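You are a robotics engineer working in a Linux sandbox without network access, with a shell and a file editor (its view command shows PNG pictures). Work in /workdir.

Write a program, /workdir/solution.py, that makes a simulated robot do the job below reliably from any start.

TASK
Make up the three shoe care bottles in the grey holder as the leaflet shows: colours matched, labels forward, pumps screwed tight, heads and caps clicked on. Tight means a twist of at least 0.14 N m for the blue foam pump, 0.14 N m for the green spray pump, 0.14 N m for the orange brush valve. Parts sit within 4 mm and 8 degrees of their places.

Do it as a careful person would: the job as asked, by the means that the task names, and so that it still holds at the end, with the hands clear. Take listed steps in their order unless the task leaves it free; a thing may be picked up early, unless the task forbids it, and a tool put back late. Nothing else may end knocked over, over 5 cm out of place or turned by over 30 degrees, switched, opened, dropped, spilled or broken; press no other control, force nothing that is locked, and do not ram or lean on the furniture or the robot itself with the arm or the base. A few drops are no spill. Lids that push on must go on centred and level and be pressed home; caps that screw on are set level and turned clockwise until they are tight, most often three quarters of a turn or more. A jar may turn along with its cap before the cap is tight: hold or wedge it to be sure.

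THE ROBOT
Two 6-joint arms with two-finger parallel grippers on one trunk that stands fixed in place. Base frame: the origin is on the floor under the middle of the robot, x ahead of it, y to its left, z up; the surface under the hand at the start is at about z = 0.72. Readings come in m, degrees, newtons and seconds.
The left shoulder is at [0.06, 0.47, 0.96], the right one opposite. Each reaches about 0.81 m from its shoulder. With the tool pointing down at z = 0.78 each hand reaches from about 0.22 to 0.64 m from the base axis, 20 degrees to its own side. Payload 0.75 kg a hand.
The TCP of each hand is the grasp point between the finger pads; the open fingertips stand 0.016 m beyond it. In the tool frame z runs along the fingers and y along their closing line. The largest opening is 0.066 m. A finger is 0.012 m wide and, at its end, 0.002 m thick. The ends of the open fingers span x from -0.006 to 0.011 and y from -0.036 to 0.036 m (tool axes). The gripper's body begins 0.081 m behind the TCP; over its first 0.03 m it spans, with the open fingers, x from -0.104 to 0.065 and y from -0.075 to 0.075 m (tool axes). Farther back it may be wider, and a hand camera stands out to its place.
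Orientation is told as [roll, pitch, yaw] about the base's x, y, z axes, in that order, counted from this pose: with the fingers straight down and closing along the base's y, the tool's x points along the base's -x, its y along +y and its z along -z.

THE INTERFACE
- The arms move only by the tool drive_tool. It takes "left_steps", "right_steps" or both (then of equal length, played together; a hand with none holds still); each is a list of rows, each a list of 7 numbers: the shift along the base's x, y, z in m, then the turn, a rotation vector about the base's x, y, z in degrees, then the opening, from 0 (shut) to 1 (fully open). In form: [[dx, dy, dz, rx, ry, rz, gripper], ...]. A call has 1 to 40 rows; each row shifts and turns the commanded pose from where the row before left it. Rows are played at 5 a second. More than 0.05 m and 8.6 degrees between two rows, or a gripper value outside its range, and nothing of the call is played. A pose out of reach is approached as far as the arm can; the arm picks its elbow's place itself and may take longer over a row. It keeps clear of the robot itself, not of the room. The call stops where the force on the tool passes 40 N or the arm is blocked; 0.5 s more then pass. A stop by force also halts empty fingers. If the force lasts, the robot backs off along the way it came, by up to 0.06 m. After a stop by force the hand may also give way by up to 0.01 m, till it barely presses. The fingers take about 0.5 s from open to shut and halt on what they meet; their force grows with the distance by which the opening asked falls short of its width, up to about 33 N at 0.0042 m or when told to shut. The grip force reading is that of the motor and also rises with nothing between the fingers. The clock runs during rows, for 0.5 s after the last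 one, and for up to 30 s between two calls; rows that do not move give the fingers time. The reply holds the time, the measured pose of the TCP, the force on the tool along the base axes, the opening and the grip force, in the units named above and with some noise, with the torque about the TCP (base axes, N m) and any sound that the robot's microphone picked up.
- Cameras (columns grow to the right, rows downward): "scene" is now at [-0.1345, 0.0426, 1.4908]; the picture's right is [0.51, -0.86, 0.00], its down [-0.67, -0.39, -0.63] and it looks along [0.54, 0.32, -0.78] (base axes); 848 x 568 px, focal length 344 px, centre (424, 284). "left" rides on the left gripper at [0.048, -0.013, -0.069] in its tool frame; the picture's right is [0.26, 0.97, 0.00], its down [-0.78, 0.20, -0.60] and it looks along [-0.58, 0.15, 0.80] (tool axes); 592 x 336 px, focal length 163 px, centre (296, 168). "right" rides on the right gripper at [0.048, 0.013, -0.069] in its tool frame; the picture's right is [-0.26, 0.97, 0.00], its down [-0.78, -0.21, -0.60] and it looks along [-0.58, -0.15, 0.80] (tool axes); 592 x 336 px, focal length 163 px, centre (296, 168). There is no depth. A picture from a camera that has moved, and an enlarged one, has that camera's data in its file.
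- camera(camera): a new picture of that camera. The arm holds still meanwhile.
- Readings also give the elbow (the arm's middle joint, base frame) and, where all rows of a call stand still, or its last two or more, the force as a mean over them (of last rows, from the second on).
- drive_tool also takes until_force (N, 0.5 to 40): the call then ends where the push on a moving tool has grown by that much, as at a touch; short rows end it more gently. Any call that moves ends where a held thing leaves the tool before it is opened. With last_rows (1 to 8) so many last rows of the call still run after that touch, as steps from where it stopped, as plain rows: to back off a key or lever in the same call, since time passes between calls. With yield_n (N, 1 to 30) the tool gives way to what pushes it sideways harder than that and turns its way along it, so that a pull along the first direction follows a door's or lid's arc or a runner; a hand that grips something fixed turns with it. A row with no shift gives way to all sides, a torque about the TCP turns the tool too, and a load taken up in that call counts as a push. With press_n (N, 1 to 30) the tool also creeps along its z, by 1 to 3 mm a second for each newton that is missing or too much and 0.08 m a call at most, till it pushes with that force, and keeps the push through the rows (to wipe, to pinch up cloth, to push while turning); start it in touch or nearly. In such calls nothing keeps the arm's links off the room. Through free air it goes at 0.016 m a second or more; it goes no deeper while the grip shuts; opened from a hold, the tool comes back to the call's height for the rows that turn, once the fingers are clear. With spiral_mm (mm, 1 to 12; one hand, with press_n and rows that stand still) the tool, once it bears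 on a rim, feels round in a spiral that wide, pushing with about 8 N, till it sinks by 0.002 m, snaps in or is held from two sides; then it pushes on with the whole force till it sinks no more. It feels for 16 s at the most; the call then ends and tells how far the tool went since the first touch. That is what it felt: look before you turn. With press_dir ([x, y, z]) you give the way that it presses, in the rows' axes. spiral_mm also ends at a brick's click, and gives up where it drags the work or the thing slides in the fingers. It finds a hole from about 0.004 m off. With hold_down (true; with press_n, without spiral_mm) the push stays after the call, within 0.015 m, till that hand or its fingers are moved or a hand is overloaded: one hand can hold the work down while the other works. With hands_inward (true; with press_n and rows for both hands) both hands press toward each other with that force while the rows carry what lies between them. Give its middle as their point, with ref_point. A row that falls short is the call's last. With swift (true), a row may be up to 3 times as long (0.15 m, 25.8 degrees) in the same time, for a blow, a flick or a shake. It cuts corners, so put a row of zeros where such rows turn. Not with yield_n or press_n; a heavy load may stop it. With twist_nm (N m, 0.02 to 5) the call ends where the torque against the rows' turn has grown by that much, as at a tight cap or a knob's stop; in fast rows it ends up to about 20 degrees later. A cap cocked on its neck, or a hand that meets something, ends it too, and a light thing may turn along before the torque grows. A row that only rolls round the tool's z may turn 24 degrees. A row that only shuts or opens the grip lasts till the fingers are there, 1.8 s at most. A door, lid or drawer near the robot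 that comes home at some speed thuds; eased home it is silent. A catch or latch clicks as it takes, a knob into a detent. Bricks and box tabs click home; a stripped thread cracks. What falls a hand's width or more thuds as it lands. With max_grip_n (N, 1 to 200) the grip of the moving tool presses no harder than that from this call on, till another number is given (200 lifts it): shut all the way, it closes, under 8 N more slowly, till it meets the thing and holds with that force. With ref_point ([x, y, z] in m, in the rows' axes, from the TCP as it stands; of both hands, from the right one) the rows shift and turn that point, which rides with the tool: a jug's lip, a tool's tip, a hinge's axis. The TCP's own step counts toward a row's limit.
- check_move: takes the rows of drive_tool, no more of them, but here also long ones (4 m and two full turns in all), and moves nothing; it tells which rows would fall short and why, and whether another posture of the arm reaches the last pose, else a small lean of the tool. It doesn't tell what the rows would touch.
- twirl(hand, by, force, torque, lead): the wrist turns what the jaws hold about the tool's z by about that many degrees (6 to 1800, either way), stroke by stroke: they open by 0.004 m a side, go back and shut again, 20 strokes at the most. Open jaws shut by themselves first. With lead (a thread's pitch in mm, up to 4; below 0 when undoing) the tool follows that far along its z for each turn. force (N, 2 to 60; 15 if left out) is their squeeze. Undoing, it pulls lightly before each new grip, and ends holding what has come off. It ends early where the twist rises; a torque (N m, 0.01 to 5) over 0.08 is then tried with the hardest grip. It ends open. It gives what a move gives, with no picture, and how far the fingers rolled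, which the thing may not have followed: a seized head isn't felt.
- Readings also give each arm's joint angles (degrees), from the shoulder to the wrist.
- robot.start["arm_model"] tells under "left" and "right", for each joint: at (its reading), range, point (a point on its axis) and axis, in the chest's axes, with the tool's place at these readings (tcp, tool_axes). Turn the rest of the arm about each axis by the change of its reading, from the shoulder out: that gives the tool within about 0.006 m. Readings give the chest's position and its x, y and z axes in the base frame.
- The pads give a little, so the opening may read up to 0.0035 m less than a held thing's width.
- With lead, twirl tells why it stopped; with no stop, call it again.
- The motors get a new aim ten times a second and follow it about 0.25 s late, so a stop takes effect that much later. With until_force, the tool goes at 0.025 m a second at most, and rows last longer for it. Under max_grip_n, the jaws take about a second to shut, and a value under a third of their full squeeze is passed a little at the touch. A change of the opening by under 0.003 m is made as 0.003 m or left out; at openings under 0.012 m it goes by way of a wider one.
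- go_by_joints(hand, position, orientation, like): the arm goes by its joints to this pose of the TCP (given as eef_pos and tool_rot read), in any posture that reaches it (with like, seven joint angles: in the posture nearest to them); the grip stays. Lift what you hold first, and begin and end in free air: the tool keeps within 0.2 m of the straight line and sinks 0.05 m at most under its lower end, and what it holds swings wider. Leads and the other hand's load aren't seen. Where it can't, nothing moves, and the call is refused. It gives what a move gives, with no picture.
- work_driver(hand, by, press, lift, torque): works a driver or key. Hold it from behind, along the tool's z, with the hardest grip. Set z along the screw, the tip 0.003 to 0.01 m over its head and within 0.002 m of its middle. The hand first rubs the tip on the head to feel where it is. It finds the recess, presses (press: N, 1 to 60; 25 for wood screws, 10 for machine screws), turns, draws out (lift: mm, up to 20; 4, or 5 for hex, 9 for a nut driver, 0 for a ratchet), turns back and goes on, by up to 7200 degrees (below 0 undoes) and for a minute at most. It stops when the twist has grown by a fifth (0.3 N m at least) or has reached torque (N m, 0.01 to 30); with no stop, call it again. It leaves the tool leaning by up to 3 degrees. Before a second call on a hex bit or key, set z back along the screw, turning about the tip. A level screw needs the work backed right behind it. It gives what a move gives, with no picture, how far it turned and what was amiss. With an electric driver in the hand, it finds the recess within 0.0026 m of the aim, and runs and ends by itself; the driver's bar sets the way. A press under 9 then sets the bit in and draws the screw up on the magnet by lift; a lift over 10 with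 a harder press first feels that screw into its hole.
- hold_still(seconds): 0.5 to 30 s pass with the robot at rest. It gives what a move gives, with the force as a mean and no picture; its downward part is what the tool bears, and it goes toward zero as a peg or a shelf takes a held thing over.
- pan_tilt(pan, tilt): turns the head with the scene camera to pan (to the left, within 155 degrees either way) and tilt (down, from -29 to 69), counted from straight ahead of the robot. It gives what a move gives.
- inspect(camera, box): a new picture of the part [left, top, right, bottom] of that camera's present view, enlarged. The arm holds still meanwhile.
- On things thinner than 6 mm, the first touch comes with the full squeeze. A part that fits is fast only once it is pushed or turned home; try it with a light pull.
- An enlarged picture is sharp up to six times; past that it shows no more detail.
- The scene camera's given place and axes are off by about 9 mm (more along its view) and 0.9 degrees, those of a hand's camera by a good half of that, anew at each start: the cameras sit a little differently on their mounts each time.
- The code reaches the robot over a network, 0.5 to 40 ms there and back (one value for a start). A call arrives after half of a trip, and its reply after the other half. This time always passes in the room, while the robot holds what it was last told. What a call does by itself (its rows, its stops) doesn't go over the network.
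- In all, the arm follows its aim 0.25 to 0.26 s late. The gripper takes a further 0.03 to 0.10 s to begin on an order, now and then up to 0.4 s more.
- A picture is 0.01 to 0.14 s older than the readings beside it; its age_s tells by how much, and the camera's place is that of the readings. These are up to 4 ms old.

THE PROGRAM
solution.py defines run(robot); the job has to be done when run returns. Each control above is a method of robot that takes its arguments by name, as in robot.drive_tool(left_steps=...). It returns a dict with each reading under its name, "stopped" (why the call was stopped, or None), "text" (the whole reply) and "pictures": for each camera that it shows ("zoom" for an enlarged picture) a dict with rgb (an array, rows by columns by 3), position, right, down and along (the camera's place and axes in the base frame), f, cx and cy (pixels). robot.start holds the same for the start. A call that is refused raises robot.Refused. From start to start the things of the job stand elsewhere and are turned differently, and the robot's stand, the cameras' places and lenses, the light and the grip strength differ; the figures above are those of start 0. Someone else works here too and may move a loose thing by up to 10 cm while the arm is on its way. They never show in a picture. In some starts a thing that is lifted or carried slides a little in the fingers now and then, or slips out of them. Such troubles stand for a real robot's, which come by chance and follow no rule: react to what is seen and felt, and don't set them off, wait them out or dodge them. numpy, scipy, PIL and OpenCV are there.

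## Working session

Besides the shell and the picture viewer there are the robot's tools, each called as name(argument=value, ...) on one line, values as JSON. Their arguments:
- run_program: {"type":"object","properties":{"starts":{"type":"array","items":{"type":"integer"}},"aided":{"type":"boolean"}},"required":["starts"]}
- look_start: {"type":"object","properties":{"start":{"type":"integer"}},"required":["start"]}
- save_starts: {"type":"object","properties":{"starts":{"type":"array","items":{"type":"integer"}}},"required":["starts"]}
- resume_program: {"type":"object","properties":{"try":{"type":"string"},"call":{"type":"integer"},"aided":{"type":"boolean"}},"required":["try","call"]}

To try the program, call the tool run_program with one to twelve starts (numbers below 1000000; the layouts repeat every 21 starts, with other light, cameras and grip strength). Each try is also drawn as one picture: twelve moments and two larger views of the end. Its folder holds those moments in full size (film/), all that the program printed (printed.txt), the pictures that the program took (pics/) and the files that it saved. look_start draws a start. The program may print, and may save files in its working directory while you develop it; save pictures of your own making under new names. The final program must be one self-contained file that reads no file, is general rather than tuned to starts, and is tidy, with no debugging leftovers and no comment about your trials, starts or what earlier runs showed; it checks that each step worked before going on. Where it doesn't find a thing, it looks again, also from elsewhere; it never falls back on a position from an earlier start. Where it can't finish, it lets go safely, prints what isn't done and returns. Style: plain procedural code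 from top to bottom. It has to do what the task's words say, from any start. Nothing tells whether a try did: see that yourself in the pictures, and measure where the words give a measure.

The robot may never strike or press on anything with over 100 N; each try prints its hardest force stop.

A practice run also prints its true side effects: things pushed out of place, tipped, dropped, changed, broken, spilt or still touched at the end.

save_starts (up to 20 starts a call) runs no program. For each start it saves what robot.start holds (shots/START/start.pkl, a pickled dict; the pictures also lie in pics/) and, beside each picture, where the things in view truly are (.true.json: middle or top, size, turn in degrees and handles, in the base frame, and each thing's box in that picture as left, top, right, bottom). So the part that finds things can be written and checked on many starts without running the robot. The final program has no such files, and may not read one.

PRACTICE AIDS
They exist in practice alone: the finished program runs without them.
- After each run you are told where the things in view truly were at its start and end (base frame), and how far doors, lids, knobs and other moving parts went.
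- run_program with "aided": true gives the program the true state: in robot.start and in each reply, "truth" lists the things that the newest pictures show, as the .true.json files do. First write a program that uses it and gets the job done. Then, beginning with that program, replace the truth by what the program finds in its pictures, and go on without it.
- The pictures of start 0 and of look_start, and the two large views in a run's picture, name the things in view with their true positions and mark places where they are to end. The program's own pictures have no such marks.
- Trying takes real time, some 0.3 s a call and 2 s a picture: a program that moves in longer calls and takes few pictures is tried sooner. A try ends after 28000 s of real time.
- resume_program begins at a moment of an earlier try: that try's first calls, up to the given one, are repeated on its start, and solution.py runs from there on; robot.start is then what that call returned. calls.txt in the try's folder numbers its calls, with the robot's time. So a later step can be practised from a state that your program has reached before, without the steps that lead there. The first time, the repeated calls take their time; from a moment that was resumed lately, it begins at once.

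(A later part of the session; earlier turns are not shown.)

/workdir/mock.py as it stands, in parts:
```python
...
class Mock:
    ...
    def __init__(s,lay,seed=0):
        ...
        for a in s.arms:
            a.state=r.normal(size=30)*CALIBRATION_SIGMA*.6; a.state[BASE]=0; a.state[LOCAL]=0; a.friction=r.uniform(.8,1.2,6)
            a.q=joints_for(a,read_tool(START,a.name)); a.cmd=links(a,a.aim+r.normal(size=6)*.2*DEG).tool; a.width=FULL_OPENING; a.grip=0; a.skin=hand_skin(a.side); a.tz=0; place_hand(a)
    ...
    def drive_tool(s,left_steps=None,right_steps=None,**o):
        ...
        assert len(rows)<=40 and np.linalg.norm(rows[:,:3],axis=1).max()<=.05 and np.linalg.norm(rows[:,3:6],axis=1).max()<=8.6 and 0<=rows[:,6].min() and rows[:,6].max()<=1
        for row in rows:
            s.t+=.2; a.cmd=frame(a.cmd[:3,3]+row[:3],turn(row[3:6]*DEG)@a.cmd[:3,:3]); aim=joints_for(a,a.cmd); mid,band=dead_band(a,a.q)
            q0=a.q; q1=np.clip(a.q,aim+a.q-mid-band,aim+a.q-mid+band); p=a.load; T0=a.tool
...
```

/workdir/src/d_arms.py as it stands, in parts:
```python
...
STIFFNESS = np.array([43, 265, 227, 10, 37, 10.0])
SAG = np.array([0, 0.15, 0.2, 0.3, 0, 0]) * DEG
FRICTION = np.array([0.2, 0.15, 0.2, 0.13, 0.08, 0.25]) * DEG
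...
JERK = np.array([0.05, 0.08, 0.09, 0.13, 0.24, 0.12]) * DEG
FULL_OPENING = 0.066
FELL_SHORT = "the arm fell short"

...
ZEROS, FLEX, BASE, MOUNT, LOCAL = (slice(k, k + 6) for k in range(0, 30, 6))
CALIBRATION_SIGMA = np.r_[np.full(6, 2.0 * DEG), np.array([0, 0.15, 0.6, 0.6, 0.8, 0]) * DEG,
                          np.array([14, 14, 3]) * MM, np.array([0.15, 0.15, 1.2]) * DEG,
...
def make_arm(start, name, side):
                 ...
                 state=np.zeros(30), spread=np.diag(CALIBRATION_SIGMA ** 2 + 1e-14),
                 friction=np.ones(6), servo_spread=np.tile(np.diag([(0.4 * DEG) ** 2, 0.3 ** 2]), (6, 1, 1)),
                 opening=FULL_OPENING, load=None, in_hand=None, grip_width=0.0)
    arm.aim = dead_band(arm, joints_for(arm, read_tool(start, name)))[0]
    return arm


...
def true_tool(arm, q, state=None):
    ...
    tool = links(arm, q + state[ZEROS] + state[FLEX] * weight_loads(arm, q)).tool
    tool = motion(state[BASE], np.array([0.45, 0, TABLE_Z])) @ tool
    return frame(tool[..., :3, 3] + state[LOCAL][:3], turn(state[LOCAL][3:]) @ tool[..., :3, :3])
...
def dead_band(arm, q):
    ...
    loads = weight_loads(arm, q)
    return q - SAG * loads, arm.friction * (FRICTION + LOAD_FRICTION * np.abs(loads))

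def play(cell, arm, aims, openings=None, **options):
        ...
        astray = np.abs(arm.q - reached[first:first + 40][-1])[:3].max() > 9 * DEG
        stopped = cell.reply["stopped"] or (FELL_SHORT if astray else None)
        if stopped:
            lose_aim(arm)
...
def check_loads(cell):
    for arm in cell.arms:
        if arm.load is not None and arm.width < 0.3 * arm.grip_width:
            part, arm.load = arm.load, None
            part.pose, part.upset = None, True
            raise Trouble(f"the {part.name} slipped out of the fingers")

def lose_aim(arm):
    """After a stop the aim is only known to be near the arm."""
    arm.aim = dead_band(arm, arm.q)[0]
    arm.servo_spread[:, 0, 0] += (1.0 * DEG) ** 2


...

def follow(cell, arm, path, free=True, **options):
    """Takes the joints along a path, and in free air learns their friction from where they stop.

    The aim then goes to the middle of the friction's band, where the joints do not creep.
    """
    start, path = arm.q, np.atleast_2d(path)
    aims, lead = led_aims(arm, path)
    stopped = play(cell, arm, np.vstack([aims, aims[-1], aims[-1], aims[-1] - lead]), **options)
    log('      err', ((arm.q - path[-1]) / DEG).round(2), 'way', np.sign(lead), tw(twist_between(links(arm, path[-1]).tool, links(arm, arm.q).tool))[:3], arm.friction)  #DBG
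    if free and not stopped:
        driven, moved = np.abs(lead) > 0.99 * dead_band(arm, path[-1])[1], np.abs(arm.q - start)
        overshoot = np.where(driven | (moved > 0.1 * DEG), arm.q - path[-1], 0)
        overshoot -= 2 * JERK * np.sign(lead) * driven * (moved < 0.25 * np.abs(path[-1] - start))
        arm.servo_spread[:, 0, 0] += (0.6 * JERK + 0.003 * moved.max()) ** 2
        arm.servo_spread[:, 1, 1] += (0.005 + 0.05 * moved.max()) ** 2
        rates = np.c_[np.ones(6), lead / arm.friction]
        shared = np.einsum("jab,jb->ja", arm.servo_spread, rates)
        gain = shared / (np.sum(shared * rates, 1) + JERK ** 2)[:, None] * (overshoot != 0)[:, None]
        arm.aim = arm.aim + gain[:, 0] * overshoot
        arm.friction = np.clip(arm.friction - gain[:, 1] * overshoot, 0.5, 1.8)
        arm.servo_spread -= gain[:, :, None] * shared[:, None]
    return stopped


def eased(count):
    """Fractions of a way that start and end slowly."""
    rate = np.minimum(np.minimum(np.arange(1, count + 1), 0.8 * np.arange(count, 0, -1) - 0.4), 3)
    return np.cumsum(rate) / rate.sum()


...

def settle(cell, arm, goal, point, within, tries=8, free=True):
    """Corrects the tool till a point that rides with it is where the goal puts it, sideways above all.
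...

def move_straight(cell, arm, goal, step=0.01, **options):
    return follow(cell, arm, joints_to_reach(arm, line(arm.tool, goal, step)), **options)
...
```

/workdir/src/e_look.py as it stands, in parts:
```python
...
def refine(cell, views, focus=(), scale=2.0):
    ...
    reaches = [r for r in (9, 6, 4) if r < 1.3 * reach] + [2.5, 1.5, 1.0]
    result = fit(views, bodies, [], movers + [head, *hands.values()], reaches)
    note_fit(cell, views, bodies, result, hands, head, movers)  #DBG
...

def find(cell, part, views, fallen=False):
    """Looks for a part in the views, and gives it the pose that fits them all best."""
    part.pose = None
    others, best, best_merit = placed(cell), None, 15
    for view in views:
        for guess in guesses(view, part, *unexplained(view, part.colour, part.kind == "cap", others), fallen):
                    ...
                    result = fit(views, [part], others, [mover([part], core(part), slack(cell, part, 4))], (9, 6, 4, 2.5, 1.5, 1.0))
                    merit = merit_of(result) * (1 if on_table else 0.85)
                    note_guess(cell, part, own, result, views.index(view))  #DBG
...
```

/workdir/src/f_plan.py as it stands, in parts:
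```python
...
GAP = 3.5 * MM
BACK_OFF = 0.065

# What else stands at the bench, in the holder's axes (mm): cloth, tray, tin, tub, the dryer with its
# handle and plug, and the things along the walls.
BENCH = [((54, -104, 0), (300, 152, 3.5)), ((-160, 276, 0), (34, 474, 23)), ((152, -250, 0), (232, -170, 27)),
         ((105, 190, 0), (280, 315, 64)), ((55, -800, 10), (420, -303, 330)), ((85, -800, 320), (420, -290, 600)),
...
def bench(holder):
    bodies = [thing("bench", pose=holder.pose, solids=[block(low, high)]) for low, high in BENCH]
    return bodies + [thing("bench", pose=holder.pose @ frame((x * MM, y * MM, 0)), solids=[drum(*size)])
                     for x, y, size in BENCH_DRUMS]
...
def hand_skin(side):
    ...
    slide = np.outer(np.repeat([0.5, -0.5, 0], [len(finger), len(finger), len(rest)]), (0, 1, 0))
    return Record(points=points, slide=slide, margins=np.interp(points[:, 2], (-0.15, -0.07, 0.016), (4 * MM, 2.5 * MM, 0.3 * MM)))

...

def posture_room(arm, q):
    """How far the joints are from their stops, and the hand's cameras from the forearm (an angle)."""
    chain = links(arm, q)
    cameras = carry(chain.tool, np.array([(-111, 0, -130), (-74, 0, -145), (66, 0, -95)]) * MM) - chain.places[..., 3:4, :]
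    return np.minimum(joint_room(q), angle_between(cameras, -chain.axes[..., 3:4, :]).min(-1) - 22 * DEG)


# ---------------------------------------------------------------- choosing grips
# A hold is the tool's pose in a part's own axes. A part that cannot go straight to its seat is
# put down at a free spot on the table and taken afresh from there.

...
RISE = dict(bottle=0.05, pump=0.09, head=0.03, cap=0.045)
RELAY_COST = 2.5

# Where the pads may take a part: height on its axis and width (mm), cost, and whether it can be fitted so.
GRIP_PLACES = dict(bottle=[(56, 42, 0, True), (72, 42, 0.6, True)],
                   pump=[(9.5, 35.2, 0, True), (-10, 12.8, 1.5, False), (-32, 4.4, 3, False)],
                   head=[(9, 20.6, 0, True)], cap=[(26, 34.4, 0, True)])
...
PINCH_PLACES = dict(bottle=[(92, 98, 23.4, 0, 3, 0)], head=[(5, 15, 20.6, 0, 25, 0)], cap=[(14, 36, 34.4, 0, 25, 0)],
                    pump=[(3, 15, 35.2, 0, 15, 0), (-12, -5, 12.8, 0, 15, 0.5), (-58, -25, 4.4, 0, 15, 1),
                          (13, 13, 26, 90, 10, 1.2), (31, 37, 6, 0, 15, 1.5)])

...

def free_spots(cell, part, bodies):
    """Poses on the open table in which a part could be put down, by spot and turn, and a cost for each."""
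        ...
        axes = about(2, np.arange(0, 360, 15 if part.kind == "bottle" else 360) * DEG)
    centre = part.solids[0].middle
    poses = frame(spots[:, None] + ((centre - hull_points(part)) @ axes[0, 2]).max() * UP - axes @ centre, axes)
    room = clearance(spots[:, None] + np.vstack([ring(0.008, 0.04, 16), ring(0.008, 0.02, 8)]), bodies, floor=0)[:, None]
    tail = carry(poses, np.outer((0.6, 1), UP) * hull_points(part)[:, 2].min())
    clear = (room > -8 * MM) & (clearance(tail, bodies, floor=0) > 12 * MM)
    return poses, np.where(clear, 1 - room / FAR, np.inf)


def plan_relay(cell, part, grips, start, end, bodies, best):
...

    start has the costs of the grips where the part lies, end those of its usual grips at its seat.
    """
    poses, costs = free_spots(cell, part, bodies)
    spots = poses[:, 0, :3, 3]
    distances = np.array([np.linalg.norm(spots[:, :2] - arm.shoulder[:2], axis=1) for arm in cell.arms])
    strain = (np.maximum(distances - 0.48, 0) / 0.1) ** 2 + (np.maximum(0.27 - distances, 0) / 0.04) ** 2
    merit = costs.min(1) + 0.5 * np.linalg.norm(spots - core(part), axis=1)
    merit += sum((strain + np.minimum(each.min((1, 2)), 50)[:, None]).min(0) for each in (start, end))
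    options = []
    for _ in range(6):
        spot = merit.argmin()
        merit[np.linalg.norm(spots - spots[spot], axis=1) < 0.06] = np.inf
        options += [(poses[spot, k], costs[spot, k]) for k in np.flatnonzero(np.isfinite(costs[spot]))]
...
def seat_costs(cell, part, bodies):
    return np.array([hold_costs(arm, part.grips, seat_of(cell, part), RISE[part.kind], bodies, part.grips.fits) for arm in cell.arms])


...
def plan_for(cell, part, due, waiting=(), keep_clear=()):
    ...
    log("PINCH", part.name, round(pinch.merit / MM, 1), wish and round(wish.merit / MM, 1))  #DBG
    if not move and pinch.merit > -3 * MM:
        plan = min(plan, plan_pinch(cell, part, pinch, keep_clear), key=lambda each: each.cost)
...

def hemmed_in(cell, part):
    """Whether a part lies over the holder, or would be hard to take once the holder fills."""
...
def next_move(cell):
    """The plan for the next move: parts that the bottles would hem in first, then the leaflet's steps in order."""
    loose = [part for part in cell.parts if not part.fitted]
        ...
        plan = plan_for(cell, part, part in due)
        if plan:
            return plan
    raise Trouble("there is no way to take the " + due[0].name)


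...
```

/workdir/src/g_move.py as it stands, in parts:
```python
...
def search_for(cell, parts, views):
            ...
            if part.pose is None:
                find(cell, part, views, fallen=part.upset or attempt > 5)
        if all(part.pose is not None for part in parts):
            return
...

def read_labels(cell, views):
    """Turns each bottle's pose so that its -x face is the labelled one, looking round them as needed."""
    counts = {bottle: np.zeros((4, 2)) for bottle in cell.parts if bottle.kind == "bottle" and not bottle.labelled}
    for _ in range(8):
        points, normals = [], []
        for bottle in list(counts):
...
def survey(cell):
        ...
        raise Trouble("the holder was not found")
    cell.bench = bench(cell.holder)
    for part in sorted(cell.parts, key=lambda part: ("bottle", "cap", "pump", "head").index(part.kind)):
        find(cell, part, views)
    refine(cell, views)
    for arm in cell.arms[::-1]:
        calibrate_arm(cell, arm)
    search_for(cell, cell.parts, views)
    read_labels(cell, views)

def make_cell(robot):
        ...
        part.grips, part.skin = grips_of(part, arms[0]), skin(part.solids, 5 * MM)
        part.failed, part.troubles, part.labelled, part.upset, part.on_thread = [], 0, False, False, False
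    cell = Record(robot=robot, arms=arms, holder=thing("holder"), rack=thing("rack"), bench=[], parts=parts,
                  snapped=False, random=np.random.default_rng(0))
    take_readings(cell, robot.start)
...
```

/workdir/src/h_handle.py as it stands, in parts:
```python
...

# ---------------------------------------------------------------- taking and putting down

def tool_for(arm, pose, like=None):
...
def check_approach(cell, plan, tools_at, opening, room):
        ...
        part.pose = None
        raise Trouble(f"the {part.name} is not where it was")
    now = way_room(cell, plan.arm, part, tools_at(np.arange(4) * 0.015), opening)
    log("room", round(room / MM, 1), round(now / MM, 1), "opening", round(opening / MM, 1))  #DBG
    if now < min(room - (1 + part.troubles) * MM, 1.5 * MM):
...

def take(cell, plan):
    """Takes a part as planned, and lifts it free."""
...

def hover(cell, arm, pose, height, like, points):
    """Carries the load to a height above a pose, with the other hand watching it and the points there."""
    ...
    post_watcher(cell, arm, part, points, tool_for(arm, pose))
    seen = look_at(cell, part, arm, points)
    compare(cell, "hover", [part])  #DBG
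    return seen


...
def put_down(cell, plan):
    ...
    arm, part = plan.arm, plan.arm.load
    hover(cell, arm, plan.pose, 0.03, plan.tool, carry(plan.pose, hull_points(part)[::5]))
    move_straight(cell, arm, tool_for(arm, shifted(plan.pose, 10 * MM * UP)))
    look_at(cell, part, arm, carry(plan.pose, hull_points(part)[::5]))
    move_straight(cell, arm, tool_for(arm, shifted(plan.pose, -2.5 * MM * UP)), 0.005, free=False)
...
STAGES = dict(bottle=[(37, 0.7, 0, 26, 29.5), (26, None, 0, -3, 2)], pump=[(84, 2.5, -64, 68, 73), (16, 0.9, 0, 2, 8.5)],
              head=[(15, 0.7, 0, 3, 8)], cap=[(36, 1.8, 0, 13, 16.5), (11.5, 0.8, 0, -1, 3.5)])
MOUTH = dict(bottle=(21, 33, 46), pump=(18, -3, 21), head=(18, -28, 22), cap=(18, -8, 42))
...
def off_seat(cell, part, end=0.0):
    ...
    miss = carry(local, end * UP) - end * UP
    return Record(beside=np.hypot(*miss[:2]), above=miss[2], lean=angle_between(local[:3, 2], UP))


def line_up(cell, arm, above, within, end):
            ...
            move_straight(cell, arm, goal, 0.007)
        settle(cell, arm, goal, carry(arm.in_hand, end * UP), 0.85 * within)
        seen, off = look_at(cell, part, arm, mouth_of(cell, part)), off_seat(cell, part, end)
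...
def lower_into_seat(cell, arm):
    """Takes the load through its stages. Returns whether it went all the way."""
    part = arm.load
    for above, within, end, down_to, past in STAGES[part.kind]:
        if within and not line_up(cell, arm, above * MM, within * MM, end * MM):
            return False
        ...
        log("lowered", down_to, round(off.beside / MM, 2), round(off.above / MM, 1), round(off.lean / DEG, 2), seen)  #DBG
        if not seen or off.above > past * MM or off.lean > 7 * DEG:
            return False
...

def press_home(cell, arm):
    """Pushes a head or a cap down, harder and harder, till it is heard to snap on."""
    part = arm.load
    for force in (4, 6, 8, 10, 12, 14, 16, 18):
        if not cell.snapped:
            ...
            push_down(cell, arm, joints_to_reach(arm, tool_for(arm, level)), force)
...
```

```bash
cd /workdir && cp -r src src_v2 && cat ed.py && cat > e1.py <<'E'
from ed import *
f='d_arms.py'
between(f,"SAG = np.array","FULL_OPENING =",'''SAG = np.array([0, 0.177, 0.17, 0.72, 0.47, 0]) * DEG
FRICTION = np.array([0.24, 0.15, 0.33, 0.083, 0.11, 0.22]) * DEG
LOAD_FRICTION = np.array([0, 0.085, 0, 0.08, 0, 0]) * DEG
JERK = np.array([0.08, 0.12, 0.17, 0.13, 0.2, 0.15]) * DEG
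''')
sub(f,'''                 friction=np.ones(6), servo_spread=np.tile(np.diag([(0.4 * DEG) ** 2, 0.3 ** 2]), (6, 1, 1)),
                 opening=FULL_OPENING, load=None, in_hand=None, grip_width=0.0)
    arm.aim = dead_band(arm, joints_for(arm, read_tool(start, name)))[0]
''','''                 opening=FULL_OPENING, load=None, in_hand=None, grip_width=0.0)
    arm.q = joints_for(arm, read_tool(start, name))
    lose_aim(arm)
''')
sub(f,"arm.friction * (FRICTION + LOAD_FRICTION * np.abs(loads))","FRICTION + LOAD_FRICTION * np.abs(loads)")
sub(f,'''        stopped = cell.reply["stopped"] or (FELL_SHORT if astray else None)
''','''        stopped = cell.reply["stopped"] or (FELL_SHORT if astray or "out of reach" in cell.reply["text"] else None)
''')
sub(f,"if arm.load is not None and arm.width < 0.3 * arm.grip_width:","if arm.load is not None and arm.grip_width > THIN and arm.width < 0.3 * arm.grip_width:")
sub(f,'''FELL_SHORT =''','''THIN = 5 * MM
FELL_SHORT =''')
sub(f,'''    """After a stop the aim is only known to be near the arm."""
    arm.aim = dead_band(arm, arm.q)[0]
    arm.servo_spread[:, 0, 0] += (1.0 * DEG) ** 2
''','''    """At the start and after a stop, the aim is only known to be near the arm."""
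    arm.aim, arm.aim_spread = dead_band(arm, arm.q)[0], likely(3, 0.6)
''')
between(f,"def follow(","def eased(",'''def follow(cell, arm, path, free=True, **options):
    """Takes the joints along a path, and then the aim to the middle of the friction's band, where they do not creep.

    In free air, the joints that moved tell by where they stop where the aim truly is.
    """
    start, path = arm.q, np.atleast_2d(path)
    aims, lead = led_aims(arm, path)
    stopped = play(cell, arm, np.vstack([aims, aims[-1], aims[-1], aims[-1] - lead]), **options)
    log('      err', ((arm.q - path[-1]) / DEG).round(2), 'way', np.sign(lead), tw(twist_between(links(arm, path[-1]).tool, links(arm, arm.q).tool))[:3])  #DBG
    arm.aim_spread = arm.aim_spread + likely(0.2, 0.02)
    band = dead_band(arm, path[-1])[1]
    ways = np.where(np.abs(path - start).max(0) > 2 * DEG, np.trunc(1.01 * lead / band), np.trunc((arm.q - start) / (0.2 * DEG)).clip(-1, 1))
    if free and not stopped and ways.any():
        correct_aim(arm, arm.q + ways * band - lead - path[-1], ways != 0)
    return stopped


def correct_aim(arm, misses, telling):
    """Takes the misses of some joints into the aim, whose error is a shift along the base's axes and a turn about the tool's."""
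    chain = links(arm, arm.q)
    rates = np.linalg.inv(np.c_[np.cross(chain.axes, chain.tool[:3, 3] - chain.places), chain.axes @ chain.tool[:3, :3]].T)
    seen, misses, noise = rates[telling], misses[telling], np.diag(JERK[telling] ** 2)
    expected = seen @ arm.aim_spread @ seen.T
    oddness = misses @ np.linalg.solve(expected + noise, misses) / len(misses)
    gain = arm.aim_spread @ seen.T @ np.linalg.inv(expected + noise * max(1, oddness / 2))
    arm.aim, arm.aim_spread = arm.aim + rates @ gain @ misses, arm.aim_spread - gain @ seen @ arm.aim_spread


''')
between(f,"def settle(","def move_straight(",'''def settle(cell, arm, goal, point, within, height_weight=0.7, tries=10):
    """Corrects the tool till a point that rides with it is about where the goal puts it. Returns whether it is.

    Each joint moves in small jerks, so a correction uses only those that it needs.
    """
    weights = np.array([1, 1, height_weight, 0.02, 0.02, 0.02])
    for tried in itertools.count():
        chain, place = links(arm, arm.q), carry(arm.tool, point)
        miss = np.r_[carry(goal, point) - place, twist_between(arm.tool, goal)[3:]] * weights
        there = np.linalg.norm(miss) < within * (1 + 0.12 * tried)
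        if there or tried == tries:
            log("    settled", there, tried, round(np.linalg.norm(miss) / MM, 1))  #DBG
            return there
        rates = (np.c_[np.cross(chain.axes, carry(chain.tool, point) - chain.places), chain.axes] * weights).T
        options = []
        for used in list(itertools.product((0, 1), repeat=6))[1:]:
            step = np.linalg.solve((rates * used).T @ (rates * used) + 1e-4 * np.eye(6), (rates * used).T @ miss)
            options.append((np.sum((miss - rates @ step) ** 2) + 0.5 * np.sum((rates * JERK * used) ** 2) + 2e-3 * step @ step, step))
        if follow(cell, arm, arm.q + min(options, key=lambda option: option[0])[1]):
            return False


''')
f='f_plan.py'
between(f,"def posture_room(","# ---------------------------------------------------------------- choosing grips",'''def posture_room(arm, q):
    """How far the joints are from their stops, the hand's cameras from the forearm, and the hand from the deck (as an angle)."""
    chain = links(arm, q)
    cameras = carry(chain.tool, np.array([(-111, 0, -130), (-74, 0, -145), (66, 0, -95)]) * MM) - chain.places[..., 3:4, :]
    outermost = carry(chain.tool, arm.skin.outermost)
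    off_deck = np.maximum(outermost[..., 0] - DECK_FRONT, outermost[..., 2] - DECK_TOP).min(-1)
    return np.minimum.reduce([joint_room(q), angle_between(cameras, -chain.axes[..., 3:4, :]).min(-1) - 22 * DEG, off_deck * DEG / (2 * MM)])


''')
sub(f,'''BACK_OFF = 0.065
''','''BACK_OFF = 0.065

# The robot keeps its hands from behind and below this edge, a little off its own deck.
DECK_FRONT, DECK_TOP = 0.19, 0.835
''')
sub(f,'''    return Record(points=points, slide=slide, margins''','''    outermost = np.vstack([piece.points for piece in hand_shape(side, 0.05)])
    outermost = outermost[np.unique((outermost @ corners(0, 1).T).argmax(0))]
    return Record(points=points, slide=slide, outermost=outermost, margins''')
E
python3 e1.py
```

```text
def sub(path, old, new, count=1):
    path='/workdir/'+path; s=open(path).read(); assert old in s, (path, old[:60]); open(path,'w').write(s.replace(old,new,count))
def between(path, a, b, new):
    path='/workdir/'+path; s=open(path).read(); i=s.index(a); j=s.index(b,i) if b else len(s); open(path,'w').write(s[:i]+new+s[j:])Traceback (most recent call last):
  File "/workdir/e1.py", line 3, in <module>
    between(f,"SAG = np.array","FULL_OPENING =",'''SAG = np.array([0, 0.177, 0.17, 0.72, 0.47, 0]) * DEG
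    ~~~~~~~^^^^^^^^^^^^^^^^^^^^^^^^^^^^^^^^^^^^^^^^^^^^^^^^^^^^^^^^^^^^^^^^^^^^^^^^^^^^^^^^^^^^^^^^^^^^^
    FRICTION = np.array([0.24, 0.15, 0.33, 0.083, 0.11, 0.22]) * DEG
    ^^^^^^^^^^^^^^^^^^^^^^^^^^^^^^^^^^^^^^^^^^^^^^^^^^^^^^^^^^^^^^^^
    LOAD_FRICTION = np.array([0, 0.085, 0, 0.08, 0, 0]) * DEG
    ^^^^^^^^^^^^^^^^^^^^^^^^^^^^^^^^^^^^^^^^^^^^^^^^^^^^^^^^^
    JERK = np.array([0.08, 0.12, 0.17, 0.13, 0.2, 0.15]) * DEG
    ^^^^^^^^^^^^^^^^^^^^^^^^^^^^^^^^^^^^^^^^^^^^^^^^^^^^^^^^^^
    ''')
    ^^^^
  File "/workdir/ed.py", line 4, in between
    path='/workdir/'+path; s=open(path).read(); i=s.index(a); j=s.index(b,i) if b else len(s); open(path,'w').write(s[:i]+new+s[j:])
                             ~~~~^^^^^^
FileNotFoundError: [Errno 2] No such file or directory: '/workdir/d_arms.py'
```

```bash
cd /workdir && sed -i "s#^f='\(.*\)'#f='src/\1'#" e1.py && python3 - <<'E'
s=open('/workdir/e1.py').read()
s=s.replace('''    outermost = np.vstack([piece.points for piece in hand_shape(side, 0.05)])
    outermost = outermost[np.unique((outermost @ corners(0, 1).T).argmax(0))]
''','''    outermost = np.unique(np.vstack([piece.points for piece in hand_shape(side, 0.045)]), axis=0)
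''')
open('/workdir/e1.py','w').write(s)
E
python3 e1.py && cat > e2.py <<'E'
from ed import *
f='src/f_plan.py'
sub(f,'''    return bodies + [thing("bench", pose=holder.pose @ frame((x * MM''','''    bodies.append(thing("deck", pose=frame(), solids=[block((-100, -620, 500), (172, 620, 826))]))
    return bodies + [thing("bench", pose=holder.pose @ frame((x * MM''')
sub(f,"(-58, -25, 4.4, 0, 15, 1),\n                          (13,","(-48, -25, 4.4, 0, 15, 1),\n                          (-57, -48, 4.4, 0, 15, 2.5), (13,")
sub(f,'''RELAY_COST = 2.5
''','''RELAY_COST = 2.5

# The angles from upright at which a part may be put down, the best first.
SET_DOWN_TILTS = dict(bottle=[0], pump=[90, 70, 110, 45, 135], head=[0, 90, 25], cap=[0, 90, 20])
''')
between(f,"def free_spots(","    centre = part.solids[0].middle\n    poses = frame(spots",'''def free_spots(cell, part, bodies, tilt):
    """Poses on the open table in which a part could be put down, by spot and turn, and a cost for each."""
    spots = carry(cell.holder.pose, np.mgrid[-0.175:0:0.025, -0.46:0.25:0.025, 0:1].reshape(3, -1).T)
    axes = about(2, np.arange(0, 360, 30 if tilt else 15 if part.kind == "bottle" else 360) * DEG) @ about(1, tilt * DEG)
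''')
sub(f,'''    tail = carry(poses, np.outer((0.6, 1), UP) * hull_points(part)[:, 2].min())
    clear = (room > -8 * MM) & (clearance(tail, bodies, floor=0) > 12 * MM)
''','''    tail = carry(poses, np.outer((0.6, 1), UP) * hull_points(part)[:, 2].min())
    tail[..., 2] = TABLE_Z + 0.0175
    clear = (room > -8 * MM) & (clearance(tail, bodies, floor=0) > 12 * MM)
''')
sub(f,'''    start has the costs of the grips where the part lies, end those of its usual grips at its seat.
    """
    poses, costs = free_spots(cell, part, bodies)
''','''    start has the costs of the grips where the part lies, end those of its usual grips at its seat.
    """
    for rank, tilt in enumerate(SET_DOWN_TILTS[part.kind]):
        if best.cost > 20 or not rank:
            poses, costs = free_spots(cell, part, bodies, tilt)
            best = best_spot(cell, part, grips, start, end, bodies, best, poses, costs + 1.5 * rank)
    return best


def best_spot(cell, part, grips, start, end, bodies, best, poses, costs):
    """Tries the most promising of some set-down poses, and returns the better of their plans and the best so far."""
''')
sub(f,'''    return np.array([hold_costs(arm, part.grips, seat_of(cell, part), RISE[part.kind], bodies, part.grips.fits) for arm in cell.arms])
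''','''    seat = seat_of(cell, part)
    costs = np.array([hold_costs(arm, part.grips, seat, RISE[part.kind], bodies, part.grips.fits) for arm in cell.arms])
    return costs + 2.0 * likeness(seat @ part.grips.holds, part.failed)
''')
sub(f,'''def hemmed_in(''','''def plan_press(cell, part):
    """How to take hold of a head or a cap that rests on its seat, to press it on."""
    costs = seat_costs(cell, part, obstacles(cell, part))
    plan = best_hold(cell, part.grips, costs, costs, part.pose)
    if not np.isfinite(plan.cost):
        raise Trouble("there is no way to take the " + part.name)
    plan.part = part
    return plan


def hemmed_in(''')

f='src/e_look.py'
sub(f,'''def find(cell, part, views, fallen=False):
    """Looks for a part in the views, and gives it the pose that fits them all best."""
    part.pose = None
    others, best, best_merit = placed(cell), None, 15
''','''def find(cell, part, views, fallen=False, hunches=()):
    """Looks for a part in the views, at some poses and on the table, and gives it the pose that fits them all best."""
    part.pose = None
    others, best, best_merit = placed(cell), None, 15
    for part.pose in hunches:
        result = fit(views, [part], others, [mover([part], core(part), slack(cell, part, 3))], (4, 2.5, 1.5, 1.0))
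        if result.share[0] > 0.6 and merit_of(result) > best_merit:
            best, best_merit, share = part.pose, merit_of(result), result.share[0]
''')

f='src/g_move.py'
sub(f,'''                find(cell, part, views, fallen=part.upset or attempt > 5)
''','''                seats = [seat_of(cell, part, above * MM) for above in (0, 4, 8)] if part.handled else []
                find(cell, part, views, part.handled or attempt > 5, seats)
''')
sub(f,"part.failed, part.troubles, part.labelled, part.upset, part.on_thread = [], 0, False, False, False","part.failed, part.troubles, part.proud, part.labelled, part.handled, part.seated = [], 0, 0.0, False, False, False")
sub(f,'''    for arm in cell.arms[::-1]:
        calibrate_arm(cell, arm)
''','''    for arm in cell.arms[::-1]:
        calibrate_arm(cell, arm)
    cell.deck.pose = motion(np.mean([arm.state[BASE] for arm in cell.arms], axis=0), BASE_PIVOT)
''')
sub(f,"    cell.bench = bench(cell.holder)\n","    cell.bench = bench(cell.holder) + [cell.deck]\n")
sub(f,'''    cell = Record(robot=robot, arms=arms, holder=thing("holder"), rack=thing("rack"), bench=[], parts=parts,
''','''    deck = thing("deck", pose=frame(), solids=[block((-100, -620, 500), (172, 620, 826))])
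    cell = Record(robot=robot, arms=arms, holder=thing("holder"), rack=thing("rack"), deck=deck, bench=[], parts=parts,
''')
sub('src/f_plan.py','''    bodies.append(thing("deck", pose=frame(), solids=[block((-100, -620, 500), (172, 620, 826))]))
''','')
f='src/d_arms.py'
sub(f,"np.array([0.45, 0, TABLE_Z])","BASE_PIVOT",9)
sub(f,"CALIBRATION_SIGMA = np.r_","BASE_PIVOT = np.array([0.45, 0, TABLE_Z])\nCALIBRATION_SIGMA = np.r_")
sub(f,"            part.pose, part.upset = None, True\n","            part.pose = None\n")
E
python3 e2.py; grep -n "upset\|on_thread" src/*
```

```text
src/h_handle.py:183:        part.pose, part.upset = None, True
src/h_handle.py:343:    part.fitted, part.on_thread = part.kind != "pump", part.kind == "pump"
src/i_job.py:43:            part.pose, part.fitted, part.on_thread, part.labelled = None, False, False, False
src/i_job.py:53:    pump = next((part for part in cell.parts if part.on_thread and not part.fitted), None)
```

```bash
cd /workdir && cat > e3.py <<'E'
from ed import *
f='src/h_handle.py'
sub(f,'''# ---------------------------------------------------------------- taking and putting down
''','''def look_closer(cell, part):
    """Brings a hand over a part to look at it."""
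    points = carry(part.pose, hull_points(part)[::9])
    arm, goal = viewpoint(cell, points, UP)
    travel(cell, arm, goal, FULL_OPENING)
    if not look_at(cell, part, arm, points):
        part.pose = None


def check_bench(cell):
    """Makes sure that the last views showed the parts on the table where they were."""
    for part in cell.parts:
        if flat_on_table(part) and part.expected > 60 and part.share < 0.15 and part.troubles < 2:
            part.pose, part.troubles = None, part.troubles + 1
            raise Trouble(f"the {part.name} is not where it was")


# ---------------------------------------------------------------- taking and putting down
''')
sub(f,'''        raise Trouble(f"the {part.name} is not where it was")
    now = way_room''','''        raise Trouble(f"the {part.name} is not where it was")
    check_bench(cell)
    now = way_room''')
between(f,"def take(cell, plan):","def hover(",'''def grasp(cell, plan):
    """Closes the fingers on a part as planned."""
    arm, part = plan.arm, plan.part

    def tools_at(back):
        return part.pose @ plan.hold @ frame(np.multiply.outer(back, plan.way))

    part.failed.append(tools_at(0))
    opening = best_opening(cell, arm, part, tools_at(np.arange(4) * 0.015), plan.width)
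    room = way_room(cell, arm, part, tools_at(np.arange(4) * 0.015), opening)
    travel(cell, arm, joints_to_reach(arm, tools_at(BACK_OFF)), opening)
    if not flat_on_table(part):
        post_watcher(cell, arm, part, carry(part.pose, hull_points(part)[::5]), tools_at(0))
    check_approach(cell, plan, tools_at, opening, room)
    way_back = tools_at(BACK_OFF)
    near = (22 * MM - carry(inverse(plan.hold), part.skin)[:, 2].min()).clip(0.015, 0.05)
    try:
        move_straight(cell, arm, tools_at(near))
        check_approach(cell, plan, tools_at, opening, room)
        settle(cell, arm, tools_at(near), PAD, 1.2 * MM, 0.35, 4)
        part.handled = True
        stopped = move_straight(cell, arm, tools_at(0), 0.007, free=False)
        short = np.linalg.norm(carry(arm.tool, PAD) - carry(tools_at(0), PAD))
        if stopped or short > 7 * MM or not settle(cell, arm, tools_at(0), PAD, 1 * MM):
            raise Trouble(f"the fingers met something at the {part.name}")
        log("at grip", tw(twist_between(tools_at(0), arm.tool)))  #DBG
        set_opening(cell, arm, 0, max_grip_n=200)
        if not plan.width - 5 * MM < arm.width < plan.width + 2.5 * MM:
            set_opening(cell, arm, opening)
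            raise Trouble(f"the fingers missed the {part.name}")
    except Trouble:
        move_straight(cell, arm, way_back, free=False)
        raise
    arm.load, arm.in_hand, arm.grip_width = part, gripped(part, inverse(arm.tool) @ part.pose), arm.width


def take(cell, plan):
    """Takes a part as planned and lifts it free; a part that does not come along is let go where it was."""
    arm, part = plan.arm, plan.part
    grasp(cell, plan)
    down, lift = arm.tool, max(lift_for(part, obstacles(cell, part)), 0.04) * UP if plan.lift is None else plan.lift
    stopped = move_straight(cell, arm, shifted(down, lift), free=False)
    seen = look_at(cell, part, arm)
    log("in hand", tw(twist_between(inverse(plan.hold), arm.in_hand)), part.share, part.expected)  #DBG
    compare(cell, "lifted", [part])  #DBG
    if stopped or not (seen or arm.grip_width > THIN):
        move_straight(cell, arm, shifted(down, 2 * MM * UP), 0.007, free=False)
        let_go(cell, arm)
        raise Trouble(f"the {part.name} did not come free")
    part.failed.pop()


''')
sub(f,'''    compare(cell, "hover", [part])  #DBG
    return seen
''','''    compare(cell, "hover", [part])  #DBG
''')
sub(f,"    seen = look_at(cell, part, arm, points)\n    compare(cell, \"hover\"","    look_at(cell, part, arm, points)\n    compare(cell, \"hover\"")
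sub(f,'''    hover(cell, arm, plan.pose, 0.03, plan.tool, carry(plan.pose, hull_points(part)[::5]))
''','''    hover(cell, arm, plan.pose, 0.03, plan.tool, carry(plan.pose, hull_points(part)[::5]))
    check_bench(cell)
''')
sub(f,"        part.pose, part.upset = None, True\n","        part.pose = None\n")
sub(f,"head=[(15, 0.7, 0, 3, 8)], cap=[(36, 1.8, 0, 13, 16.5), (11.5, 0.8, 0, -1, 3.5)])","head=[(15, 0.7, 0, 3, 10.6)], cap=[(36, 1.8, 0, 13, 17), (11.5, 0.8, 0, -1, 6.5)])\nSEATED_BELOW = dict(bottle=3.5 * MM, pump=9.5 * MM, head=11 * MM, cap=7 * MM)")
sub(f,'''    return Record(beside=np.hypot(*miss[:2]), above=miss[2], lean=angle_between(local[:3, 2], UP))
''','''    return Record(beside=np.hypot(*miss[:2]), above=miss[2], lean=angle_between(local[:3, 2], UP), turn=heading(local[:3, 0]))


def judge(cell, part):
    """Notes from where a part is whether it rests on its seat, and whether it is fitted there."""
    off = off_seat(cell, part)
    forward = part.kind != "bottle" or (part.labelled and abs(off.turn) < 6 * DEG)
    part.seated = forward and off.beside < 3 * MM and off.lean < 6 * DEG and abs(off.above) < SEATED_BELOW[part.kind]
    part.fastened = part.seated and (part.fastened or part.kind == "bottle")
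    part.fitted = part.fastened and off.above < (2.5 if part.kind == "pump" else 3.5) * MM
    part.proud = max(off.above, 0) * (part.kind == "head")
''')
sub(f,"        settle(cell, arm, goal, carry(arm.in_hand, end * UP), 0.85 * within)","        settle(cell, arm, goal, carry(arm.in_hand, end * UP), 0.7 * within, 0.3)")
sub(f,'''    """Takes the load through its stages. Returns whether it went all the way."""''','''    """Takes the load through its stages. Returns whether it went all the way.

    A head or a cap that has gone down counts as there even unseen, since lifting it would lift the bottle.
    """''')
sub(f,"        if not seen or off.above > past * MM","        if not (seen or part.kind in KINDS[2:]) or off.above > past * MM")
between(f,"def press_home(","def plan_stroke(",'''def press_home(cell, arm):
    """Pushes a head or a cap down, harder and harder till it is heard to snap on, and then once more."""
    part = arm.load

    def push(force):
        level = seat_of(cell, part, np.clip(off_seat(cell, part).above, 0, SEATED_BELOW[part.kind]))
        push_down(cell, arm, joints_to_reach(arm, tool_for(arm, level)), force)
        log("press", force, round(off_seat(cell, part).beside / MM, 2), round(off_seat(cell, part).above / MM, 1), cell.snapped)  #DBG

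    for force in range(4, 19, 2):
        push(force)
        if cell.snapped:
            push(min(force + 3, 10))
            return True
    return False


''')
sub(f,"        settle(cell, arm, tools[0], PAD, 1 * MM, 4, free=False)\n","        settle(cell, arm, tools[0], PAD, 1.1 * MM, 0.5)\n")
sub(f,"follow(cell, arm, joints_to_reach(arm, np.vstack([tools[reached::-2], tools[:1]])), free=False)","follow(cell, arm, joints_to_reach(arm, np.vstack([tools[reached::-2], tools[:1]])))")
between(f,'''    if not (tight and seen and off_seat(cell, pump).above < 2.5 * MM):''',None,'''    pump.fastened = tight
    if seen:
        judge(cell, pump)
    if not pump.fitted:
        raise Trouble(f"the {pump.name} did not screw down tight")


def leave_on_seat(cell, arm):
    """Lets go of a part that is on its seat, and looks whether it sits."""
    part = arm.load
    above = np.clip(off_seat(cell, part).above, 0, SEATED_BELOW[part.kind])
    let_go(cell, arm)
    part.pose = seat_of(cell, part, above)
    seen = look_at(cell, part, arm, mouth_of(cell, part))
    off = off_seat(cell, part); log("SEATED", part.name, seen, round(part.share, 2), round(off.beside / MM, 2), round(off.above / MM, 1), round(off.lean / DEG, 2))  #DBG
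    compare(cell, "placed", [part])  #DBG
    if seen:
        judge(cell, part)
    if not seen or not (part.seated if part.kind == "pump" else part.fitted):
        raise Trouble(f"the {part.name} does not sit right")


def fit_part(cell, plan):
    """Puts the load on its seat, and presses it on if it snaps."""
    arm, part = plan.arm, plan.part
    part.failed.append(plan.tool)
    hover(cell, arm, seat_of(cell, part), RISE[part.kind], plan.tool, mouth_of(cell, part))
    checkpoint(cell, "hover " + part.name)  #DBG
    cell.snapped = False
    for attempt in itertools.count():
        if lower_into_seat(cell, arm):
            break
        move_straight(cell, arm, shifted(arm.tool, max(RISE[part.kind] - off_seat(cell, part).above, 0.005) * UP), free=False)
        if not look_at(cell, part, arm, mouth_of(cell, part)) or attempt == 3:
            raise Trouble(f"the {part.name} would not go home")
    part.fastened = part.kind in KINDS[2:] and press_home(cell, arm)
    leave_on_seat(cell, arm)


def press_again(cell, part):
    """Presses on a head or a cap that rests on its seat. One that takes the hardest push in silence is on already."""
    plan = plan_press(cell, part)
    grasp(cell, plan)
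    cell.snapped = False
    press_home(cell, plan.arm)
    part.fastened = True
    leave_on_seat(cell, plan.arm)
''')
sub('src/g_move.py',"part.failed, part.troubles, part.proud, part.labelled, part.handled, part.seated = [], 0, 0.0, False, False, False","part.failed, part.troubles, part.proud = [], 0, 0.0\n        part.labelled = part.handled = part.seated = part.fastened = False")
f='src/i_job.py'
sub(f,"seat_of(cell, part) if part.fitted else part.pose","seat_of(cell, part, part.proud) if part.fitted else part.pose")
sub(f,"part.pose, part.fitted, part.on_thread, part.labelled = None, False, False, False","part.pose, part.fitted, part.labelled = None, False, False")
sub(f,'''    read_labels(cell, views)
    compare''','''    read_labels(cell, views)
    for part in cell.parts:
        if not part.fitted:
            judge(cell, part)
    compare''')
between(f,"def make_move(","def work(",'''def make_move(cell):
    """Fastens the part that rests on its seat, or else moves the next part."""
    resting = next((part for part in cell.parts if part.seated and not part.fitted), None)
    part, plan = (resting, None) if resting else next_move(cell)
    try:
        if resting:
            (screw_tight if part.kind == "pump" else press_again)(cell, part)
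        elif plan:
            log("PLAN", part.name, plan.arm.name, "cost %.1f" % plan.cost, "final" if plan.final else "relay", "pinch" * (plan.lift is not None), "w", plan.width / MM, "lean", round(np.arccos(-(part.pose @ plan.hold)[2, 2]) / DEG), round(np.arccos(-plan.tool[2, 2]) / DEG), "t", cell.reply["time"])  #DBG
            take(cell, plan)
            (fit_part if plan.final else put_down)(cell, plan)
        else:
            look_closer(cell, part)
            raise Trouble("there is no way to take the " + part.name)
    except Trouble:
        part.troubles += 1
        raise


''')
f='src/f_plan.py'
sub(f,'''    """The plan for the next move: parts that the bottles would hem in first, then the leaflet's steps in order."""''','''    """The part to move next and its plan, if any: parts that the bottles would hem in first, then the leaflet's steps in order."""''')
sub(f,'''        if plan:
            return plan
    raise Trouble("there is no way to take the " + due[0].name)
''','''        if plan:
            return plan.part, plan
    return min(due, key=lambda part: part.troubles), None
''')
sub(f,"if not move and pinch.merit > -3 * MM:","if not move and pinch.merit > -(3 + min(part.troubles, 4)) * MM:")
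f='src/e_look.py'
sub(f,"result = fit(views, bodies, [], movers + [head","result = fit(views, bodies, cell.bench, movers + [head")
sub(f,"merit = merit_of(result) * (1 if on_table else 0.85)","merit = merit_of(result) * (1 if on_table else 0.85) * (1 if part.kind == \"pump\" or guess[2, 2] > 0.9 else 0.85)")
sub('t9.py',"""        try: plan=next_move(cell)
        except Trouble as e: out.append('TROUBLE '+str(e)); break
""","""        e,plan=next_move(cell)
        if not plan: out.append('TROUBLE '+e.name); break
""")
sub('t9.py',"cell.bench=bench(cell.holder)","cell.bench=bench(cell.holder)+[cell.deck]")
sub('mock.py',"; a.friction=r.uniform(.8,1.2,6)","")
sub('mock.py',"        for row in rows:\n","        a.cmd=shifted(a.cmd,s.r.normal(size=3)*.15*MM); noise=s.r.normal(size=3)*.6*MM\n        for row in rows:\n")
sub('mock.py',"aim=joints_for(a,a.cmd); mid","aim=joints_for(a,shifted(a.cmd,noise)); mid")
E
python3 e3.py; export OMP_NUM_THREADS=1; (timeout 560 python3 t9.py 0 1 2 3 4 5 6 7 8 9 | grep -v PINCH > v/p0.txt &  timeout 560 python3 t9.py 10 11 12 13 14 15 16 17 18 19 | grep -v PINCH > v/p1.txt; wait); cat v/p0.txt v/p1.txt
```

```text
0 15 bP~:l23/20(4.6) bB:l0/0(0.0) gB:l0/0(0.0) oB:l0/0(0.1) bP:l30/60(0.9) gP~:r36/20(6.6) gP:l20/70(1.3) oP:l20/70(2.7) bH~P:l20/20(3.1) bH:l0/0(0.5) gH:l0/0(0.6) oH:l20/20(1.0) bC:l40/40(1.1) gC:l10/10(0.2) oC:l10/10(0.2) 20s max 7
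1 16 gP~P:l38/43w4(7.2) oP~:r19/20(6.1) bB:l20/20(0.2) gB:l40/40(1.1) oB~:l0/0(2.7) oB:r10/10(0.1) bP~:r31/10(5.8) bP:r20/70(1.4) gP:l30/60(1.0) oP:r20/70(1.0) bH:r30/30(1.4) gH:r20/20(1.0) oH:r0/0(1.2) bC:l30/30(0.6) gC:r20/20(1.0) oC:r10/10(0.2) 32s max 10
2 16 bP~:l0/33w4(11.0) bB:l0/0(0.0) gB:l0/0(0.1) oB:l10/10(0.3) bP:l30/60(1.1) gP~:r36/20(8.1) gP:r40/50(1.5) oP:l30/60(1.7) bH:l0/0(0.5) gH~P:r42/39(5.2) gH:r50/50(2.1) oH:l10/10(0.8) bC~:r0/0(2.9) bC:l10/10(0.3) gC:l10/10(0.3) oC:l20/20(0.2) 19s max 6
3 14 oP~:r10/18w4(14.0) bB:l20/20(0.4) gB:l50/50(2.7) oB~:l0/0(3.1) oB:r30/30(0.5) bP:r10/80(3.2) gP:r25/70(1.5) oP:r33/60(1.3) bH:l20/20(1.1) gH:r30/30(1.2) oH:r30/30(1.4) bC:l20/20(0.4) gC:r30/30(0.5) oC:r20/20(0.3) 29s max 17
4 16 oP~:r18/18w4(11.4) bB:l20/20(0.2) gB:l30/30(1.9) oB~:l0/0(3.8) oB:r40/40(0.9) bP~P:r22/12w12(4.6) bP:r40/50(1.6) gP:r16/70(1.6) oP:r40/50(1.1) bH~:r0/0(4.7) bH:l30/30(1.6) gH:l30/30(1.3) oH:l40/40(1.6) bC:l20/20(0.3) gC:r40/40(0.7) oC:r30/30(0.4) 22s max 9
5 16 bP~:l33/30(6.1) bB:l10/10(0.1) gB:l20/20(0.4) oB:l40/40(1.2) bP:l30/60(1.0) gP:l30/60(1.0) gC~:l20/20(3.2) oP~:r37/20w12(8.1) oP:r40/50(1.0) bH:l10/10(0.7) gH:l20/20(1.0) oH:l30/30(1.3) bC:l10/10(0.2) gC:l20/20(0.3) oC~:r10/10(5.7) oC:r30/30(0.5) 33s max 17
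6 17 gP~P:r24/16w4(3.7) oP~P:l34/11w26(4.1) bB:l10/10(0.3) gB:l30/30(1.1) oB~:l10/10(3.3) oB:r30/30(0.7) bP:r36/70(5.3) gP:r40/50(1.1) oP:l40/50(1.3) bH~P:r24/24(4.7) bH:r50/50(2.1) gH~:r0/0(6.3) gH:r40/40(1.5) oH:r20/20(1.0) bC:l30/30(0.7) gC:r50/50(1.5) oC:r30/30(0.4) 26s max 8
7 15 bP~P:l8/8w26(4.1) bB:l0/0(0.0) gB:l10/10(0.2) oB:l20/20(0.7) bP:l10/80(1.3) gP:r40/50(1.1) oP~:l48/25w12(9.1) oP:l30/60(1.0) bH:l30/30(1.5) gH:l10/10(1.1) oH~P:r17/10(3.6) oH:r20/20(1.0) bC:l0/0(0.2) gC:r40/40(0.7) oC:l20/20(0.4) 23s max 11
8 15 oP~P:l4/13w26(4.0) bB:l0/0(0.0) gB:l0/0(0.1) oB:l10/10(0.3) bP:l10/80(2.1) oC~:l20/20(3.0) gP:l50/40(4.3) oP:l30/60(1.0) bH:l0/0(0.5) gH:l30/30(1.2) oH~:r0/0(5.0) oH:l10/10(0.8) bC:l10/10(0.2) gC:r50/50(1.2) oC:l20/20(0.2) 25s max 10
9 14 bB:l20/20(0.2) gB:l30/30(1.2) oB:r50/50(1.4) bP:r27/60(2.9) gP~:r18/10w12(8.7) gP:r40/50(1.0) oP:r30/60(3.4) bH~:r10/10(4.3) bH:l10/10(0.8) gH:r20/20(1.3) oH:l40/40(1.6) bC:l20/20(0.3) gC:r20/20(0.3) oC:r10/10(0.2) 18s max 8
10 17 bB:l30/30(0.4) gB~:l10/10(4.0) gB:l50/50(1.4) oB~:l10/10(4.5) oB:r40/40(1.4) bP~:r33/30w4(12.0) bP:l25/70(1.5) gP:r36/70(4.5) oP:r15/90(3.6) bH~:r50/50(6.6) bH:l20/20(1.1) gH:l30/30(1.5) oH:l50/50(2.0) bC~P:r33/31(3.3) bC:l30/30(0.5) gC:r50/50(1.0) oC:r30/30(0.7) 18s max 5
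11 17 gP~:r27/30(8.9) bB:l10/10(0.2) gB:l30/30(1.9) oB~:l10/10(3.4) oB:r30/30(0.5) bP~:r20/20(5.2) bP:r30/60(1.6) gP:r20/70(1.4) oP~:r29/40(4.9) oP:r10/80(1.4) bH:l40/40(2.2) gH~P:r45/39(4.3) gH:r40/40(1.5) oH:l40/40(1.6) bC:l20/20(0.3) gC:l30/30(0.5) oC:r20/20(0.4) 32s max 7
12 17 bP~P:l19/2w26(3.7) bB:l40/40(2.3) gB~:l0/0(3.7) gB:l30/30(0.8) oB~:l20/20(3.8) oB:r30/30(0.5) bP:l30/60(1.0) gP:l30/60(1.1) oP:r25/70(1.7) bH:l10/10(0.9) gH:r40/40(1.6) oH~:r0/0(4.7) oH:r20/20(1.0) bC:l20/20(0.3) gC~P:r52/52(3.7) gC:r40/40(0.7) oC:l40/40(0.7) 25s max 10
13 14 bB:l20/20(0.3) gB:l40/40(1.0) oB:r30/30(0.5) bP~:l28/20w12(7.3) bP:l30/60(1.0) gP:r20/70(1.0) oP:r25/70(2.0) bH:r30/30(1.3) gH~P:r47/46(3.8) gH:r20/20(1.0) oH:l40/40(1.6) bC:l20/20(0.3) gC:r20/20(0.4) oC:r30/30(0.6) 13s max 6
14 17 bB:l30/30(0.4) gB~:l10/10(4.0) gB:l50/50(1.4) oB~:l10/10(4.4) oB:r40/40(1.2) oP~:r14/10(3.7) bP~:r48/40w4(14.1) bP:l30/60(1.2) gP:r30/70(4.3) oP:r40/50(1.1) bH~:r0/0(4.6) bH:l30/30(1.4) gH:l30/30(1.5) oH:r30/30(1.6) bC:l30/30(0.4) gC:r50/50(1.0) oC:r30/30(0.5) 30s max 11
15 15 bP~:r31/10(4.2) bB:l0/0(0.1) gB:l10/10(0.1) oB:l20/20(0.6) bP:l30/60(1.1) gP:l20/70(1.1) oP~:r25/20(4.4) oP:r40/50(1.0) bH~:r0/0(4.6) bH:l0/0(0.6) gH:l10/10(0.8) oH:l20/20(1.0) bC:l10/10(0.2) gC:l20/20(0.5) oC:l20/20(0.3) 21s max 7
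16 15 bP~:l34/30w4(11.5) bB:l10/10(0.1) gB:l10/10(0.2) oB:l20/20(0.7) bP:l10/80(1.3) gP:l33/60(1.8) oP~P:r53/17w6(3.6) oP:r40/50(1.0) bH~:r0/0(3.9) bH:l0/0(0.7) gH:l10/10(0.7) oH:r20/20(1.1) bC:l0/0(0.3) gC:r40/40(0.7) oC:l20/20(0.3) 25s max 13
17 15 bB:l0/0(0.1) gB:l0/0(0.0) oB:l0/0(0.1) bP:l16/80(1.6) gP~P:r10/5w26(4.6) gP:l20/70(1.4) oP~:l15/0(5.9) oP:l30/60(1.0) bH:l0/0(0.6) gH:l0/0(0.6) oH~:r30/30(6.7) oH:l0/0(0.7) bC:l10/10(0.3) gC:l10/10(0.2) oC:l20/20(0.5) 24s max 11
18 15 gP~P:r42/43(4.1) bB:l0/0(0.0) gB:l10/10(0.1) oB:l30/30(0.7) bP~:r10/10(4.4) bP:l20/70(1.1) gP:r30/60(1.1) oP~:l44/30(8.7) oP:l30/60(1.0) bH:l0/0(0.5) gH:l20/20(1.3) oH:l30/30(1.3) bC:l10/10(0.3) gC:r40/40(3.1) oC:l20/20(0.3) 30s max 10
19 13 bB:l20/20(0.5) gB:r40/40(0.8) oB:r20/20(0.3) bP:r20/70(1.2) gP:r10/80(1.4) oP~:r33/30(6.6) oP:r10/80(1.4) bH:l20/20(1.3) gH:l30/30(1.5) oH:l50/50(2.2) bC:r40/40(2.0) gC:r30/30(0.4) oC:r20/20(0.3) 11s max 6
```

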